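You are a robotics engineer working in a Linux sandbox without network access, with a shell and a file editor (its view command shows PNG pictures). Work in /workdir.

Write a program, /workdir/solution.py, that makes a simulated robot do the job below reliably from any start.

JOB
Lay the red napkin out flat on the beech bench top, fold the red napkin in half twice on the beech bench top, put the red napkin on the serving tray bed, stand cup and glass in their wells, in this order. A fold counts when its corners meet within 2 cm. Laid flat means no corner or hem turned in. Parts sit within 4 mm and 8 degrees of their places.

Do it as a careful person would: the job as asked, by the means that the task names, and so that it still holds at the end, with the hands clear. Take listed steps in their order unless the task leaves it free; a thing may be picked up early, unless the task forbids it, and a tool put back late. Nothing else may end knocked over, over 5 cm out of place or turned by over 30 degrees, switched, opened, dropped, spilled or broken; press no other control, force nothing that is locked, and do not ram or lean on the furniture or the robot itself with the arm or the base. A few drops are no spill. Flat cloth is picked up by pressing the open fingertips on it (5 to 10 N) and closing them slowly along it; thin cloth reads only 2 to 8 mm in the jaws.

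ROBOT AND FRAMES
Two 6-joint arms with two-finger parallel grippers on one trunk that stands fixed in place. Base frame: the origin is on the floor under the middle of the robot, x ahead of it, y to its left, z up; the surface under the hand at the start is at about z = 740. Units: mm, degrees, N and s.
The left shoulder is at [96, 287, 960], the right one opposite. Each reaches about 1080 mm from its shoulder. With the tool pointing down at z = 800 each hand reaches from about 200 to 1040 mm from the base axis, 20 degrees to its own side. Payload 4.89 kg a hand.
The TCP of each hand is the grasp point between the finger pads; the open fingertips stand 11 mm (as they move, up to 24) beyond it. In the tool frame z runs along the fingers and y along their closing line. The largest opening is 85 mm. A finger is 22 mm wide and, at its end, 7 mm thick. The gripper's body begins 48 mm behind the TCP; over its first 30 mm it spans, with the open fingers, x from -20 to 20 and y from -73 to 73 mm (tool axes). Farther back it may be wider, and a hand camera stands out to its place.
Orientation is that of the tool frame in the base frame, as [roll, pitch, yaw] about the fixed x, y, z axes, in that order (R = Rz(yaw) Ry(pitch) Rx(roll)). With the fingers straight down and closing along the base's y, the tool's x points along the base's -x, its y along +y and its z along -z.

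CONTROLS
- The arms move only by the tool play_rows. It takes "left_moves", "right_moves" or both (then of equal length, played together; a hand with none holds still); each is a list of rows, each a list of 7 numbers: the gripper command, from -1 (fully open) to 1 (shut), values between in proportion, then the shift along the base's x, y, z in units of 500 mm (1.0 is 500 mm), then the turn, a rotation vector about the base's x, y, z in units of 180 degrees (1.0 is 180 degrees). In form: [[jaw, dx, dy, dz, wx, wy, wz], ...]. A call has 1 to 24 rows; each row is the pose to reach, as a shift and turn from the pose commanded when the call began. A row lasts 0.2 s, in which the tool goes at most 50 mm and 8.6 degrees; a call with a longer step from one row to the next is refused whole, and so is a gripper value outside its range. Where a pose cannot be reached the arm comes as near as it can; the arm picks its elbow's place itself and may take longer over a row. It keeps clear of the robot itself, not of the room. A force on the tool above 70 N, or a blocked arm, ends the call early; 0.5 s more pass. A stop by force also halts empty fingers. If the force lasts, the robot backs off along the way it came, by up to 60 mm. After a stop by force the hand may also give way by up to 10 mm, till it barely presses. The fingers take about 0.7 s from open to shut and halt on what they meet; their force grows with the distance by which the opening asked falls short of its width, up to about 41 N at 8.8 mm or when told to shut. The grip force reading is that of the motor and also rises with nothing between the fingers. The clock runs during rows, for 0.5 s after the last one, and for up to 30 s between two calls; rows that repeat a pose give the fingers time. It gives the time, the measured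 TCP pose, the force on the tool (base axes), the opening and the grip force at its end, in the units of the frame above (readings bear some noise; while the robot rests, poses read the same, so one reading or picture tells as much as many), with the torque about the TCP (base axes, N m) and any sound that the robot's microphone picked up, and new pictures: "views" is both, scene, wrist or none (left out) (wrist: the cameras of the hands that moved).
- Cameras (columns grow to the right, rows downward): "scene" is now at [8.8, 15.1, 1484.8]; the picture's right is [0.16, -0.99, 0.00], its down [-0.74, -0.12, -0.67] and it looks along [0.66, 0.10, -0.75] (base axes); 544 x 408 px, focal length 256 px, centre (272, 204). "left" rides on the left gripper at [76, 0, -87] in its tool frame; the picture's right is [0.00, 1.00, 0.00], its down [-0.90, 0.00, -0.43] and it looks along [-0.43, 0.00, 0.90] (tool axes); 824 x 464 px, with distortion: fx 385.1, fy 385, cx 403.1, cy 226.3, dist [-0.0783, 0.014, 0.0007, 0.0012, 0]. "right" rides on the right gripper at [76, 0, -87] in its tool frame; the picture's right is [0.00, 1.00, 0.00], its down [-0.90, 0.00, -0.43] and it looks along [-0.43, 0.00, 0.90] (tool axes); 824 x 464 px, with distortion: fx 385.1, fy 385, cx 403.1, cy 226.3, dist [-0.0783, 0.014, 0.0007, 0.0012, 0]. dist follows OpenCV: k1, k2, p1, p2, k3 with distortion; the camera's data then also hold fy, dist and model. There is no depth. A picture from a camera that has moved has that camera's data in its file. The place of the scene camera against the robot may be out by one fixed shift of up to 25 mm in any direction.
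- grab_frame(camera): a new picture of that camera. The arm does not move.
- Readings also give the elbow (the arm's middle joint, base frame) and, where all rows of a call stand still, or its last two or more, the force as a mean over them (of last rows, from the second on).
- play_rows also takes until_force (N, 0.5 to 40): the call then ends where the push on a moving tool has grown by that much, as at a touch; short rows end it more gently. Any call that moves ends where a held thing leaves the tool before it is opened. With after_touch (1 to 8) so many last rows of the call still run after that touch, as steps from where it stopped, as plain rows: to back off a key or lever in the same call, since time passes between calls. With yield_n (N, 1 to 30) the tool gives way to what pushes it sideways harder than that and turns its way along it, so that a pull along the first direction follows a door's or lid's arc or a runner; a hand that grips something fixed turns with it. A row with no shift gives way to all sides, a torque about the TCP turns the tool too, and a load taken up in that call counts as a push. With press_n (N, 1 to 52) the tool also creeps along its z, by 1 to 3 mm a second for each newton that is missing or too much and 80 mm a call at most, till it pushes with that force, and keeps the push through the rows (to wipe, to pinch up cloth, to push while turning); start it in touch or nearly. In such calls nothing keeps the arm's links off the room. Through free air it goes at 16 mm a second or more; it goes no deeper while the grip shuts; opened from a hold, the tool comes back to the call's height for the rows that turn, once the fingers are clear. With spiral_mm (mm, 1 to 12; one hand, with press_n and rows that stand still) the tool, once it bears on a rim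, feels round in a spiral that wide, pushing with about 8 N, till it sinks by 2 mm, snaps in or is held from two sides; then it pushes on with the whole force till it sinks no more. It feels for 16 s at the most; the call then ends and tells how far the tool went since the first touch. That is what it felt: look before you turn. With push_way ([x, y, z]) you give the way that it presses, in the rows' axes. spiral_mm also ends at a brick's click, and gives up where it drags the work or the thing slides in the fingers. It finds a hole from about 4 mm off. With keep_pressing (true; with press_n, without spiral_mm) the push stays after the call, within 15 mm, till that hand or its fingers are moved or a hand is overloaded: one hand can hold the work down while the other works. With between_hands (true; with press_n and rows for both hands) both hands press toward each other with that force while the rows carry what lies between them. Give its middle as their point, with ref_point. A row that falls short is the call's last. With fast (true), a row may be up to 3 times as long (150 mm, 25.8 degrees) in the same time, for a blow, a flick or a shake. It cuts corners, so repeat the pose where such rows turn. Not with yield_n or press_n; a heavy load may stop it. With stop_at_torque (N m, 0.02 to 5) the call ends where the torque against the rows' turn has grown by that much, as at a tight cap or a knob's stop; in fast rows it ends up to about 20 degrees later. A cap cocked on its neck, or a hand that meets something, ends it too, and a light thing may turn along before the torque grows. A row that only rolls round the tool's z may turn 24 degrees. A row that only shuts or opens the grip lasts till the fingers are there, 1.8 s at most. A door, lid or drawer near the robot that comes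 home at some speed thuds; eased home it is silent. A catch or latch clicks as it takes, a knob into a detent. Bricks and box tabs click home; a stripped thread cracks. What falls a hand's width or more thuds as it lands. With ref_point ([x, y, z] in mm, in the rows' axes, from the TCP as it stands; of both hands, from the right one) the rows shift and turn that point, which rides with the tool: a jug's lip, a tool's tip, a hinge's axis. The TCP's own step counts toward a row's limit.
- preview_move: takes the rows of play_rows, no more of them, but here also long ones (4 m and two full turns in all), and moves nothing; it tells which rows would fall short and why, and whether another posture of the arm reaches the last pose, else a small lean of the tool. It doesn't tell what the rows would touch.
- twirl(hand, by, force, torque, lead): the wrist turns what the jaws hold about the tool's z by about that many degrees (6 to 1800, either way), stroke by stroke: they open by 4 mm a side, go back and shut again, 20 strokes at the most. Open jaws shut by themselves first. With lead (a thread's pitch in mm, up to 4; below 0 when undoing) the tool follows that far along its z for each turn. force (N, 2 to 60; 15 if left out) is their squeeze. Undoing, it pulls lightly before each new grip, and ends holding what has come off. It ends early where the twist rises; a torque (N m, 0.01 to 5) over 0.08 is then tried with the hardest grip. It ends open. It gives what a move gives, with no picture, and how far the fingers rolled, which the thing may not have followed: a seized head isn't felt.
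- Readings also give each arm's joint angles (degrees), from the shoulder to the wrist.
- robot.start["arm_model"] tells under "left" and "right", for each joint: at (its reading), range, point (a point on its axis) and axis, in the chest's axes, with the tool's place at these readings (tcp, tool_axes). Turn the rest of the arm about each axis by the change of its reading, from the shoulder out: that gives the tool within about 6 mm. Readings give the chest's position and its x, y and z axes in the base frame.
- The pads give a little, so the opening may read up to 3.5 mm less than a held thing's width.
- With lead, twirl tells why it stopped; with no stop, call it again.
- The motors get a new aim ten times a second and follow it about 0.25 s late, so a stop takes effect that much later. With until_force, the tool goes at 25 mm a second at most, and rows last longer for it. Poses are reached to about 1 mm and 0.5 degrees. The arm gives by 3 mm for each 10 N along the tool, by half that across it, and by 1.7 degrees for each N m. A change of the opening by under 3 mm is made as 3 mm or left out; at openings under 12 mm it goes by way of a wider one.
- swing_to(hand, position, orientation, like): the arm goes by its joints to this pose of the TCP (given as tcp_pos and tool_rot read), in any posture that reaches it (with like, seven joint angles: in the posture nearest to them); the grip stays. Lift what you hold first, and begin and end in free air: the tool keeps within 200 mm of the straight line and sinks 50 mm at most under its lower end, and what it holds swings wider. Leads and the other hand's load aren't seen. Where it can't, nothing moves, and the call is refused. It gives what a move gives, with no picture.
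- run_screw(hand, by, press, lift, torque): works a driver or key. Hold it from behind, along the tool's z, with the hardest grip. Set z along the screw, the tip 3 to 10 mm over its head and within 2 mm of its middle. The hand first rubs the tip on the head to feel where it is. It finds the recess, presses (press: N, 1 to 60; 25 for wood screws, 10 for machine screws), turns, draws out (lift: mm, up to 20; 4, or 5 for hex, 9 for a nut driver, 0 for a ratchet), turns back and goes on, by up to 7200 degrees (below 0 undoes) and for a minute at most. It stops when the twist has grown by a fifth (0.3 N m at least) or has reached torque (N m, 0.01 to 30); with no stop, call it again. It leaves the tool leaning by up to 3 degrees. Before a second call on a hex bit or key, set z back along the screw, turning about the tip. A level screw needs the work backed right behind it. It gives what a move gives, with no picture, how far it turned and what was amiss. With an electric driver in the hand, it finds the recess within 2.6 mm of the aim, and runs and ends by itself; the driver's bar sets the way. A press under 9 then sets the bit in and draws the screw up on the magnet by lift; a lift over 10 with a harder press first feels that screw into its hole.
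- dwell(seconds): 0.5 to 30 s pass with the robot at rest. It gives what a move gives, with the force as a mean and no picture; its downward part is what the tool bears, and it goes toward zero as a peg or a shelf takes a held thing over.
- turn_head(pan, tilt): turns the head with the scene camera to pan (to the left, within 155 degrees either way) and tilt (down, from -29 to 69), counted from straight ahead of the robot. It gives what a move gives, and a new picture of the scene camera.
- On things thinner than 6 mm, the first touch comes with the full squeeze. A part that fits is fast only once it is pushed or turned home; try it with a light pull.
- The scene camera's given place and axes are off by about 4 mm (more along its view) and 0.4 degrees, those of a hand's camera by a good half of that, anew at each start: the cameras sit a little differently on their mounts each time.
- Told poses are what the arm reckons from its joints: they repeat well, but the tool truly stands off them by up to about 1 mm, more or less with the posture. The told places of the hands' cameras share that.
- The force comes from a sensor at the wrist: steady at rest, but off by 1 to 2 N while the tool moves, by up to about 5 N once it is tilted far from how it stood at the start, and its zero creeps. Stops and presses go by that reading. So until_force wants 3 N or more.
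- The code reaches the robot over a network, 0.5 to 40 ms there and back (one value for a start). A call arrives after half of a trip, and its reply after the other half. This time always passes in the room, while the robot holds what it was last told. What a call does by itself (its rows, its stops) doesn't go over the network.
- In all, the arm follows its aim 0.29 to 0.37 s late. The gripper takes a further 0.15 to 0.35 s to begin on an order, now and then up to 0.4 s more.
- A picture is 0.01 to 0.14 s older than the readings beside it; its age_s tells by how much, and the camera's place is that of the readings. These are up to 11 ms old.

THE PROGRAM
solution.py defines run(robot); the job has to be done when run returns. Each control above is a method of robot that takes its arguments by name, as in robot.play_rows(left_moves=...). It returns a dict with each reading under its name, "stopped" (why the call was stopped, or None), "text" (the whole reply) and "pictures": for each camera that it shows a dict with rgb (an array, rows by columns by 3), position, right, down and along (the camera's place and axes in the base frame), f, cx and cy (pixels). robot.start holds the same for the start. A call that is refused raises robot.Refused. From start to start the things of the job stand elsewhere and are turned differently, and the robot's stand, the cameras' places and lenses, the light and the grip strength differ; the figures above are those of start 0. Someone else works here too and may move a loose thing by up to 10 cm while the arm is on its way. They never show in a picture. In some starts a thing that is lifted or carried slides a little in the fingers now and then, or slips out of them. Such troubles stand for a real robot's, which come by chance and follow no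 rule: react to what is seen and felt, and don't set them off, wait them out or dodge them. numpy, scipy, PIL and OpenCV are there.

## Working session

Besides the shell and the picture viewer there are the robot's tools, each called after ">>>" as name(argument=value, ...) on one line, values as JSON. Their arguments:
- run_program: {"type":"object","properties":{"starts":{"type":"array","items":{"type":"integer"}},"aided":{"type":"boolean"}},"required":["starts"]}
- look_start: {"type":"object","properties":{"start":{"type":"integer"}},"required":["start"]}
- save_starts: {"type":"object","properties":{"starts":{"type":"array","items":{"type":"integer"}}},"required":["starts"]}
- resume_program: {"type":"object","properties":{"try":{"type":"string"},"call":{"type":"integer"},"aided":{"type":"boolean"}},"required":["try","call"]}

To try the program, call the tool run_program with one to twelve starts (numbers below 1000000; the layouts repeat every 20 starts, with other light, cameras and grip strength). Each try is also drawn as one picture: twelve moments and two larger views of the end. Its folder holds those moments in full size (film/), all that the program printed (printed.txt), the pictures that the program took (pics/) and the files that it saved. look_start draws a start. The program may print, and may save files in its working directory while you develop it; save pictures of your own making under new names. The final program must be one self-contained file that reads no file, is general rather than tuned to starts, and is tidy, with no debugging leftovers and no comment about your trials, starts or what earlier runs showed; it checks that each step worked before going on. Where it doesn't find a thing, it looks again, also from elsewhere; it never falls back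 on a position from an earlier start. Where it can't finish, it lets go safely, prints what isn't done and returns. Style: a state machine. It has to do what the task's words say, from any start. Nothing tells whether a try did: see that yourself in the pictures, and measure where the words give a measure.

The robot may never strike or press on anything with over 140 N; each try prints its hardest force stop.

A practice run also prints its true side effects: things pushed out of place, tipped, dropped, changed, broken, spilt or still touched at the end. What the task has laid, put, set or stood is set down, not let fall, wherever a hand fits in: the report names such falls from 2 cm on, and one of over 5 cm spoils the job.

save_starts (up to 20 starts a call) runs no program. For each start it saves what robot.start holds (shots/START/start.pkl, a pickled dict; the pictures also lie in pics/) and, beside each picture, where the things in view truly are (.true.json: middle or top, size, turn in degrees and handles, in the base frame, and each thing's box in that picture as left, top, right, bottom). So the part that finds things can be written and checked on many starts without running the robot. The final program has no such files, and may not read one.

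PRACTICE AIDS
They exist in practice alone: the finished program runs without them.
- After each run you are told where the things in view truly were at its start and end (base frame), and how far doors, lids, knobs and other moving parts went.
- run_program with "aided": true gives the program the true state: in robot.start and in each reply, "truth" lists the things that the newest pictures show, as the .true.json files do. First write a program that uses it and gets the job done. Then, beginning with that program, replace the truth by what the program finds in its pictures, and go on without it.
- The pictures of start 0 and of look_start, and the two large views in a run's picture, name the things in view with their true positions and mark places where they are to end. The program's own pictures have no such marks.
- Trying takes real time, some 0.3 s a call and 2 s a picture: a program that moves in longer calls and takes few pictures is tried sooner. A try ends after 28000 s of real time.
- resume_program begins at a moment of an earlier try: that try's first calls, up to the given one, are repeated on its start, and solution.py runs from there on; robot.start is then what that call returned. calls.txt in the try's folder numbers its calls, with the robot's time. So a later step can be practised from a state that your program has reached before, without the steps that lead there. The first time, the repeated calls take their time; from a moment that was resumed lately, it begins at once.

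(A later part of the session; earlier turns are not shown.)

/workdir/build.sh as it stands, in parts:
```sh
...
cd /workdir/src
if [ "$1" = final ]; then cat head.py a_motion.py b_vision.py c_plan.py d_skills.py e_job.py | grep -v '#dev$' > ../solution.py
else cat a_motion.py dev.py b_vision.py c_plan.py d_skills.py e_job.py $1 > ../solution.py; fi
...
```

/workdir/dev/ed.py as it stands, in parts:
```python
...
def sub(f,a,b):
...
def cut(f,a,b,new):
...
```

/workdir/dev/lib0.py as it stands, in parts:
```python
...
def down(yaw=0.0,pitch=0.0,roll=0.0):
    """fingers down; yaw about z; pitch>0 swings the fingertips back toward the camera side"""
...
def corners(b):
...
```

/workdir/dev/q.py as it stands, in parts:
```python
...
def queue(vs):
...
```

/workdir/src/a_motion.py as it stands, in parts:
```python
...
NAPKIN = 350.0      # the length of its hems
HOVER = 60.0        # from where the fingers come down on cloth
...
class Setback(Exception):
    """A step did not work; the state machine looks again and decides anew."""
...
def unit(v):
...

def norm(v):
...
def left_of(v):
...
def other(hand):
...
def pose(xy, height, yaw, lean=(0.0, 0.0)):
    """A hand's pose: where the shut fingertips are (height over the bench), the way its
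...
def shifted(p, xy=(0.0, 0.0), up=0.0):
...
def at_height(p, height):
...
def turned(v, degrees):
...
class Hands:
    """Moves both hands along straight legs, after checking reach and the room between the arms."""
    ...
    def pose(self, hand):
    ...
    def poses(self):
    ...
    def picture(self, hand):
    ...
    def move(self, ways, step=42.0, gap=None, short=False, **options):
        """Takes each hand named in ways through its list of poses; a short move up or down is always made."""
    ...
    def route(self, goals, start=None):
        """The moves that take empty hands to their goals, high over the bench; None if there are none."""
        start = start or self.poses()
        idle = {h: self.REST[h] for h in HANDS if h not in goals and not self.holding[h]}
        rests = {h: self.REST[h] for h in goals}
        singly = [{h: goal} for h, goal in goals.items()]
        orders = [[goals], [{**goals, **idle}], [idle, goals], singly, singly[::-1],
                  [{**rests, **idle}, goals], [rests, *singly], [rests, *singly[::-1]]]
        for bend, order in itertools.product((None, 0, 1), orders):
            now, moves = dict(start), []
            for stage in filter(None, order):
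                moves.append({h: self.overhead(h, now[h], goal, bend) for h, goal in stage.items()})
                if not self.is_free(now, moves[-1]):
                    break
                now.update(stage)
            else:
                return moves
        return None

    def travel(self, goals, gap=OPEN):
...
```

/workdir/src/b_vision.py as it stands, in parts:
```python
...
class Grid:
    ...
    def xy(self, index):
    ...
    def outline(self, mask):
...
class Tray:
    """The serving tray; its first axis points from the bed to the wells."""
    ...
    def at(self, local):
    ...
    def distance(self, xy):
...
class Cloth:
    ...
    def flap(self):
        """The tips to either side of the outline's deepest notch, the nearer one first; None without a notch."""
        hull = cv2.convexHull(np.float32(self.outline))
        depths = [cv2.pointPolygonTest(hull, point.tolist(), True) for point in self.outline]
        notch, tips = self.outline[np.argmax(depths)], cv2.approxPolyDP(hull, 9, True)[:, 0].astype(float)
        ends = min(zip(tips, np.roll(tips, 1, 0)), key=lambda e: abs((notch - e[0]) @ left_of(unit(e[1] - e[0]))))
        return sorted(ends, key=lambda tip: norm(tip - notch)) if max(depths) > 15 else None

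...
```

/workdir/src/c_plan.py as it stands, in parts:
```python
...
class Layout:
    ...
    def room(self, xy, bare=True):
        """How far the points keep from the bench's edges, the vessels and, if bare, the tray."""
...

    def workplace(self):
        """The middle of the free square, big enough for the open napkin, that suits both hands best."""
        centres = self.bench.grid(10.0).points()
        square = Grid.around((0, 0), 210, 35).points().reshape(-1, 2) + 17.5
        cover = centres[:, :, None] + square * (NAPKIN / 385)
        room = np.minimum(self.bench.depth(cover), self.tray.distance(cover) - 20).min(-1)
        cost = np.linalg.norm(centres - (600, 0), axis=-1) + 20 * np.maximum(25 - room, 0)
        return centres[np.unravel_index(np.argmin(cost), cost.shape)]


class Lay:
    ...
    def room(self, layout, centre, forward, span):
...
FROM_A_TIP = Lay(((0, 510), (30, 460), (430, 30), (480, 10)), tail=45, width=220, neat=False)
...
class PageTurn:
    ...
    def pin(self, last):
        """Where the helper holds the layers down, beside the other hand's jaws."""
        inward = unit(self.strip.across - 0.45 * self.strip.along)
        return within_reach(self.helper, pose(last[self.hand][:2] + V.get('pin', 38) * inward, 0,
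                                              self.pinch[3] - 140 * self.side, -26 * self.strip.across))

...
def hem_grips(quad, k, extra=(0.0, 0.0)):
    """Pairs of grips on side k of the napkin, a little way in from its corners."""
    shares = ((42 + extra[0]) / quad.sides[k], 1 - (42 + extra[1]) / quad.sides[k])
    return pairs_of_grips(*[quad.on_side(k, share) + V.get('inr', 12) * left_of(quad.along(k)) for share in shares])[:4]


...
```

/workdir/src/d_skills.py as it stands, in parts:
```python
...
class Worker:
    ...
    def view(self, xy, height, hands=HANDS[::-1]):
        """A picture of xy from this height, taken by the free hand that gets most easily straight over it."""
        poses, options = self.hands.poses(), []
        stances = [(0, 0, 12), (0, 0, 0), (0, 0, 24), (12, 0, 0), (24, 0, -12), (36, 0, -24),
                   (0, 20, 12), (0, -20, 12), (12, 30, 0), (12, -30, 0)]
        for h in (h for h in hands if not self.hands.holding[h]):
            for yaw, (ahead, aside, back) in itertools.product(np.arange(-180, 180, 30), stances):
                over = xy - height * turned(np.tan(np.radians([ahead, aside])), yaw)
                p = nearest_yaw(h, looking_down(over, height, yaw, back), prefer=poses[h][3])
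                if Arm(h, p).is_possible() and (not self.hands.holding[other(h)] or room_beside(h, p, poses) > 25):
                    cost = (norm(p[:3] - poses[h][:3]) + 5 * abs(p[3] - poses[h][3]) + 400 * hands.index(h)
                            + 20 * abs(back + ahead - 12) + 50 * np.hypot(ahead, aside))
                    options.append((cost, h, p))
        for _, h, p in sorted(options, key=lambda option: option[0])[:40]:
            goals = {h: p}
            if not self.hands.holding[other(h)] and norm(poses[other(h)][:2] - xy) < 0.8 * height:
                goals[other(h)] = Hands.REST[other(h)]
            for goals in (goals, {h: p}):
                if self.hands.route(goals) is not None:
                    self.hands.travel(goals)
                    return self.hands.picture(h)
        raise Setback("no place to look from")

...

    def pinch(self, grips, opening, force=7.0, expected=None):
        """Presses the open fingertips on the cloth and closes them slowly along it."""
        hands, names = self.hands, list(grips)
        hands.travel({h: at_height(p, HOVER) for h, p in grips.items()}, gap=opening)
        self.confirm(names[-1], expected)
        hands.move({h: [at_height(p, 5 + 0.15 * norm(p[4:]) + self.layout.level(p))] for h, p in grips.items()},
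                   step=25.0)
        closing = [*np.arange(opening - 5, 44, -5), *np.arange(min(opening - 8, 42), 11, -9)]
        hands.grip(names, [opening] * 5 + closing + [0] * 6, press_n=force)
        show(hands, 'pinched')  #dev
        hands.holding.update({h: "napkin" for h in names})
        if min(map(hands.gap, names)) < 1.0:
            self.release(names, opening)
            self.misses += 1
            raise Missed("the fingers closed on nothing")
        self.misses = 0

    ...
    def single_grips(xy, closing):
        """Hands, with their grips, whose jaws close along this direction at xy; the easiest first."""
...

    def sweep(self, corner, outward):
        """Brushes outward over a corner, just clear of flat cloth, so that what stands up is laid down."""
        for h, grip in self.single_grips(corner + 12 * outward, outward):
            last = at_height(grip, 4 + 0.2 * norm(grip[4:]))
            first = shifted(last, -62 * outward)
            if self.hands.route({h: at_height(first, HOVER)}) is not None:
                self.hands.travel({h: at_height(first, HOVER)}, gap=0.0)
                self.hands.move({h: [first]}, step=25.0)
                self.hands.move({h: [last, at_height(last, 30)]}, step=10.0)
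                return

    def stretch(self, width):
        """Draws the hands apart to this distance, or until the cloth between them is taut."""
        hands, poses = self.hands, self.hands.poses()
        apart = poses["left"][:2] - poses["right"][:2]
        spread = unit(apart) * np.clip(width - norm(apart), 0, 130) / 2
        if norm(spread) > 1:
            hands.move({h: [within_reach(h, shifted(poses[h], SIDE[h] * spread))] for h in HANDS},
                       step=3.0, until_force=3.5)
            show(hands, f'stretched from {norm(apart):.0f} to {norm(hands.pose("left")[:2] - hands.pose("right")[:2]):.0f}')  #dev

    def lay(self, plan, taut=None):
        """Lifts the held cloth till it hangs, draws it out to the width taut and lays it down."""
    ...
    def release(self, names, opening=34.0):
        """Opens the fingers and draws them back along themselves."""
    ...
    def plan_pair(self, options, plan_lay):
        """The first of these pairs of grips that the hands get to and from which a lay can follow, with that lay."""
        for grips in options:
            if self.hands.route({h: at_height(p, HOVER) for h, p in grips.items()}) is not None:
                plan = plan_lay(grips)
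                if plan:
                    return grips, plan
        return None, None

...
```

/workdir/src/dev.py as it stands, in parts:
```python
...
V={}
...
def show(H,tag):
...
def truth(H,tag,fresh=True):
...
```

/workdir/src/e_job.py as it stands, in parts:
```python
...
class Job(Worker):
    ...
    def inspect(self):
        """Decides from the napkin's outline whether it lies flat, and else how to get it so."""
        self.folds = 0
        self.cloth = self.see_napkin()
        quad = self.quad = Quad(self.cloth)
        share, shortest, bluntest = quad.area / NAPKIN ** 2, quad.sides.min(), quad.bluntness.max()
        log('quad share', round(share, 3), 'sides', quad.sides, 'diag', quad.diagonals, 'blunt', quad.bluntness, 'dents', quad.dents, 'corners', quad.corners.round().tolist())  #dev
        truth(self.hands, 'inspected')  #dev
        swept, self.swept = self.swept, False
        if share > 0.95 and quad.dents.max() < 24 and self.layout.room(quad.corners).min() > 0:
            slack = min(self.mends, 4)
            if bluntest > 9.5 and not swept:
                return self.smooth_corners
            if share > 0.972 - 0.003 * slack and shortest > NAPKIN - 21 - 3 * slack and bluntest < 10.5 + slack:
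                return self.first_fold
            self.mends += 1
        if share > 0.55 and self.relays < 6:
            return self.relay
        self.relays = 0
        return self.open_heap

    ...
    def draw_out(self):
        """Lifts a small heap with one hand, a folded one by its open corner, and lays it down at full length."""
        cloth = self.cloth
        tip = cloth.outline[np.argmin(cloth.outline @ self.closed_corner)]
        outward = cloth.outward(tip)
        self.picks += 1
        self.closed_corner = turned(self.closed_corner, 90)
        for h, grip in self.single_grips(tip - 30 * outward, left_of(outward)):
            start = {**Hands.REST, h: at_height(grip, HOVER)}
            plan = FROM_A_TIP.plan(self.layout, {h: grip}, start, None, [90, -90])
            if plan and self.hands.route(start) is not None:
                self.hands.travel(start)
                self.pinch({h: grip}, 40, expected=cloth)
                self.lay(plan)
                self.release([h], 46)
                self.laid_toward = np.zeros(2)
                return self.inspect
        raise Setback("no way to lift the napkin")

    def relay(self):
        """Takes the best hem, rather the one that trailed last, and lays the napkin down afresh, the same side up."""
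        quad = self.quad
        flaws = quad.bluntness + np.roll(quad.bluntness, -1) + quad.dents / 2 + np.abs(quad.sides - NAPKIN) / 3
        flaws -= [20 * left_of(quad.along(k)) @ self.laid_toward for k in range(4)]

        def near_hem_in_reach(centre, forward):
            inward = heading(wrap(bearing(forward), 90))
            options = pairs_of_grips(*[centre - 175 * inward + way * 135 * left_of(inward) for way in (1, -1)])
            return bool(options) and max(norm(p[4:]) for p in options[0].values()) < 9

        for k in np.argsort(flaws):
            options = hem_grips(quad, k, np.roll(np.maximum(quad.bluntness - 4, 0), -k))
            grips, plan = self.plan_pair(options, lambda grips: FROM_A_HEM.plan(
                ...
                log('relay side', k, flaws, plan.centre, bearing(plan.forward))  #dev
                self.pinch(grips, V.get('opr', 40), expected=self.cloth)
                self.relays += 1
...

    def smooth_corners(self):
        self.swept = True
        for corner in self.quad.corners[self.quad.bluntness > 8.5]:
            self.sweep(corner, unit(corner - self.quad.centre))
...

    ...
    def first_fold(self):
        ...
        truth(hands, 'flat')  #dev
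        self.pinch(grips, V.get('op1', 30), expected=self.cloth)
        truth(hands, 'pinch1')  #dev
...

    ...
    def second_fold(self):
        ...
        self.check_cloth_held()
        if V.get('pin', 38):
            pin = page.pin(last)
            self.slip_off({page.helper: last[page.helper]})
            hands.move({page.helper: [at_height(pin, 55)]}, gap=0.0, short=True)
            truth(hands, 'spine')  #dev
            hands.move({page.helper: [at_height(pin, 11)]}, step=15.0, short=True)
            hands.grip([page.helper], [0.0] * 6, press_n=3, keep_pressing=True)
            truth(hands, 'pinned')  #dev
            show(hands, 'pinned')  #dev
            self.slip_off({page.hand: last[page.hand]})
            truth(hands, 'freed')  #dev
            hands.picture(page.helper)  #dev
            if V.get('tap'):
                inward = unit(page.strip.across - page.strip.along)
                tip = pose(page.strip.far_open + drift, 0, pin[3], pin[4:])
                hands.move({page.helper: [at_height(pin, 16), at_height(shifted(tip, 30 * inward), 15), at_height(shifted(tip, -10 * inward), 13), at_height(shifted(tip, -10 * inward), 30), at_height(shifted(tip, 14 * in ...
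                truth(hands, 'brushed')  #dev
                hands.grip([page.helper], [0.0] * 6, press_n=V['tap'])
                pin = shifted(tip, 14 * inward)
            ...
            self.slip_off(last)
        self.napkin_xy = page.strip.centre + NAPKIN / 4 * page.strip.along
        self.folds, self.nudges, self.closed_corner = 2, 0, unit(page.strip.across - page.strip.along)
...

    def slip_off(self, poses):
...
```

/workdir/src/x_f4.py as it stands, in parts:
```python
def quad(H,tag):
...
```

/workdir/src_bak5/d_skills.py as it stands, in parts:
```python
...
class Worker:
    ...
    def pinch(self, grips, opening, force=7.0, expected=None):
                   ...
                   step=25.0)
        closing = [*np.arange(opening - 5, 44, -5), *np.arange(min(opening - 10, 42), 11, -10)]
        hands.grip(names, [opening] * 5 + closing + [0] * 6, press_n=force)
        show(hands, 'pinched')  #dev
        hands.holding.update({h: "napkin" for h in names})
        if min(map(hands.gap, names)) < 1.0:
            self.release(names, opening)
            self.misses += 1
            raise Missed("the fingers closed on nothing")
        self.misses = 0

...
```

```bash
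cd /workdir; cp -r src src_bak6; cd dev; cat > p1.py <<'E'
from ed import *
# route: one arm after the other to its rest
sub('a_motion.py','''        singly = [{h: goal} for h, goal in goals.items()]
        orders = [[goals], [{**goals, **idle}], [idle, goals], singly, singly[::-1],
                  [{**rests, **idle}, goals], [rests, *singly], [rests, *singly[::-1]]]''',
'''        singly, resting = [[{h: p} for h, p in poses.items()] for poses in (goals, {**rests, **idle})]
        orders = [[goals], [{**goals, **idle}], [idle, goals], singly, singly[::-1], [{**rests, **idle}, goals],
                  [rests, *singly], [rests, *singly[::-1]], [*resting, goals], [*resting[::-1], goals]]''')
# view: the idle hand goes away if at all possible
cut('d_skills.py','        for _, h, p in sorted(options, key=lambda option: option[0])[:40]:\n            goals = {h: p}','        raise Setback("no place to look from")',
'''        for clear, (_, h, p) in itertools.product((0.8, 0.0), sorted(options, key=lambda option: option[0])[:30]):
            goals = {h: p}
            if not self.hands.holding[other(h)] and norm(poses[other(h)][:2] - xy) < clear * height:
                goals[other(h)] = Hands.REST[other(h)]
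            if self.hands.route(goals) is not None:
                self.hands.travel(goals)
                return self.hands.picture(h)
''')
# flap
sub('b_vision.py','''        ends = min(zip(tips, np.roll(tips, 1, 0)), key=lambda e: abs((notch - e[0]) @ left_of(unit(e[1] - e[0]))))
''','''        ends = min(zip(tips, np.roll(tips, 1, 0)), key=lambda ends: cdist([notch], np.linspace(*ends, 40)).min())
''')
# tray
sub('c_plan.py','''    def workplace(self):''','''    def is_even(self, xy):
        """Whether fingers that pinch here keep off the tray's rims and wells."""
        on_bed = np.abs((xy[:2] - self.tray.at(Tray.BED)) @ self.tray.axes.T).max() < Tray.BED_HALF - 30
        return on_bed or self.tray.distance(xy[:2]) > 35

    def workplace(self):''')
sub('d_skills.py','''        for grips in options:
            if self.hands.route({h: at_height(p, HOVER) for h, p in grips.items()}) is not None:''',
'''        for grips in (grips for grips in options if all(map(self.layout.is_even, grips.values()))):
            if self.hands.route({h: at_height(p, HOVER) for h, p in grips.items()}) is not None:''')
cut('e_job.py','        cloth = self.cloth\n        tip = cloth.outline[np.argmin','        raise Setback("no way to lift the napkin")',
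'''        cloth = self.cloth
        self.picks += 1
        for _ in range(8):
            tip = cloth.outline[np.argmin(cloth.outline @ self.closed_corner)]
            outward = cloth.outward(tip)
            spot = tip - 30 * outward
            self.closed_corner = turned(self.closed_corner, 135)
            for h, grip in self.single_grips(spot, left_of(outward)) * int(self.layout.is_even(spot)):
                start = {**Hands.REST, h: at_height(grip, HOVER)}
                plan = FROM_A_TIP.plan(self.layout, {h: grip}, start, None, [90, -90])
                if plan and self.hands.route(start) is not None:
                    self.hands.travel(start)
                    self.pinch({h: grip}, 40, expected=cloth)
                    self.lay(plan)
                    self.release([h], 46)
                    self.laid_toward = np.zeros(2)
                    return self.inspect
''')
# pinch
sub('d_skills.py','def pinch(self, grips, opening, force=7.0, expected=None):','def pinch(self, grips, opening, force=7.0, expected=None, shallow=False):')
sub('d_skills.py','''        closing = [*np.arange(opening - 5, 44, -5), *np.arange(min(opening - 8, 42), 11, -9)]
        hands.grip(names, [opening] * 5 + closing + [0] * 6, press_n=force)
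''','''        closing = [*np.arange(opening - 5, 44, -5), *np.arange(min(opening - 10, 42), 11, -10)]
        if shallow:
            hands.grip(names, [opening] * 5 + [*np.linspace(opening, shallow, 5)] + [shallow] * 2, press_n=force)
            show(hands, 'gathered')  #dev
            hands.move({h: [shifted(hands.pose(h), up=V.get('sh_up', 3))] * 2 for h in names}, short=True)
            hands.grip(names, [0] * 5)
        else:
            hands.grip(names, [opening] * 5 + closing + [0] * 6, press_n=force)
''')
sub('e_job.py',"self.pinch(grips, V.get('op1', 30), expected=self.cloth)","self.pinch(grips, V.get('op1', 42), expected=self.cloth, shallow=V.get('shallow', 13))")
sub('e_job.py',"V.get('opr', 40)","40")
sub('c_plan.py',"V.get('inr', 12)","12")
# corners
cut('d_skills.py','    def sweep(self, corner, outward):','    def stretch(',
'''    def sweep(self, corner, outward):
        """Brushes outward over a corner, just clear of flat cloth, and presses its tip down."""
        for h, grip in self.single_grips(corner - 9 * outward, outward):
            last = at_height(grip, 4 + 0.2 * norm(grip[4:]))
            first = shifted(last, -42 * outward)
            if self.hands.route({h: at_height(first, 30)}) is not None:
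                self.hands.travel({h: at_height(first, 30)}, gap=0.0)
                self.hands.move({h: [first, shifted(last, -21 * outward), last]}, step=11.0)
                self.hands.grip([h], [0.0] * 5, press_n=8)
                self.hands.move({h: [at_height(last, 30)]}, step=15.0, short=True)
                return

''')
cut('e_job.py','        if share > 0.95 and quad.dents.max() < 24','        if share > 0.55',
'''        if share > 0.95 and quad.dents.max() < 24 and self.layout.room(quad.corners).min() > 0:
            slack = min(self.mends, 4)
            if not swept and (bluntest > 9.5 or share > 0.968 - 0.003 * slack and shortest > NAPKIN - 25 - 3 * slack):
                return self.smooth_corners
            if share > 0.976 - 0.003 * slack and shortest > NAPKIN - 18 - 3 * slack and bluntest < 7.5 + slack:
                return self.first_fold
            self.mends += 1
''')
sub('e_job.py','for corner in self.quad.corners[self.quad.bluntness > 8.5]:','for corner in self.quad.corners:')
cut('e_job.py',"        if V.get('pin', 38):","        self.napkin_xy = page.strip.centre",
'''        pin = page.pin(last)
        self.slip_off({page.helper: last[page.helper]})
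        hands.move({page.helper: [at_height(pin, 55)]}, gap=0.0, short=True)
        truth(hands, 'spine')  #dev
        hands.move({page.helper: [at_height(pin, 11)]}, step=15.0, short=True)
        hands.grip([page.helper], [0.0] * 6, press_n=3, keep_pressing=True)
        truth(hands, 'pinned')  #dev
        self.slip_off({page.hand: last[page.hand]})
        hands.move({page.hand: [shifted(hands.pose(page.hand), -50 * unit(last[page.hand][4:]), 60)]}, short=True)
        truth(hands, 'freed')  #dev
        tip = pose(page.strip.far_open + drift, 0, pin[3], pin[4:])
        inward = unit(page.strip.across - page.strip.along)
        brushing = [at_height(shifted(tip, way * inward), height) for way, height in page.BRUSHING]
        hands.move({page.helper: [at_height(pin, 16), *brushing]}, step=12.0, short=True)
        hands.grip([page.helper], [0.0] * 6, press_n=8)
        hands.move({page.helper: [at_height(brushing[-1], HOVER)]}, short=True)
''')
sub('c_plan.py',"    ARC = (","    BRUSHING = ((30, 15), (-10, 13), (-10, 30), (14, 30), (14, 11))     # in from the open corner, height\n    ARC = (")
sub('c_plan.py',"V.get('pin', 38)","38")
E
python3 p1.py; cd ..; ./build.sh; cd dev; cat q.py; ls q | grep todo; python3 t20.py 103 2003:0 2010:0 2>&1 | tail -8
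```

```text
import os,json,shutil
def queue(vs):
    shutil.rmtree('/workdir/dev/q',ignore_errors=True); os.makedirs('/workdir/dev/q'); os.chmod('/workdir/dev/q',0o777)
    for i,v in enumerate(vs): json.dump(v,open(f'/workdir/dev/q/{i:03d}.todo','w'))
000.todo.done
001.todo.done
002.todo.done
003.todo.done
004.todo.done
005.todo.done
006.todo.done
007.todo.done
008.todo.done
009.todo.done
010.todo.done
011.todo.done
   [-195, 165] 47 route True (array([ 595., -105.]), 0) 0.8
right [ 697. -128. 1047.  -60.   -6.   10.] 2 [True, True, True]
[[670.0, -132.0], [669.0, -240.0], [718.0, -340.0], [944.0, -232.0], [934.0, -154.0], [738.0, -98.0], [714.0, -99.0]] 26.32084873708098
Traceback (most recent call last):
  File "/workdir/dev/t20.py", line 11, in <module>
    c=Cloth(P,L.bench,Grid.around(oc[:,:2].mean(0),250,1.5)); fl=c.flap(); print(a,'centre',c.centre,'flap',fl, fl and norm(fl[0]-fl[1]),'work',L.workplace())
  File "<string>", line 308, in __init__
vt.Setback: the napkin is not in view
```

```bash
cd /workdir/dev; python3 -c "
from q import queue
b=dict(limit=520,setbacks=4,recall=1)
queue([b]*8+[dict(b,shallow=0,op1=40)]*4)"
```

```text
(no output)
```

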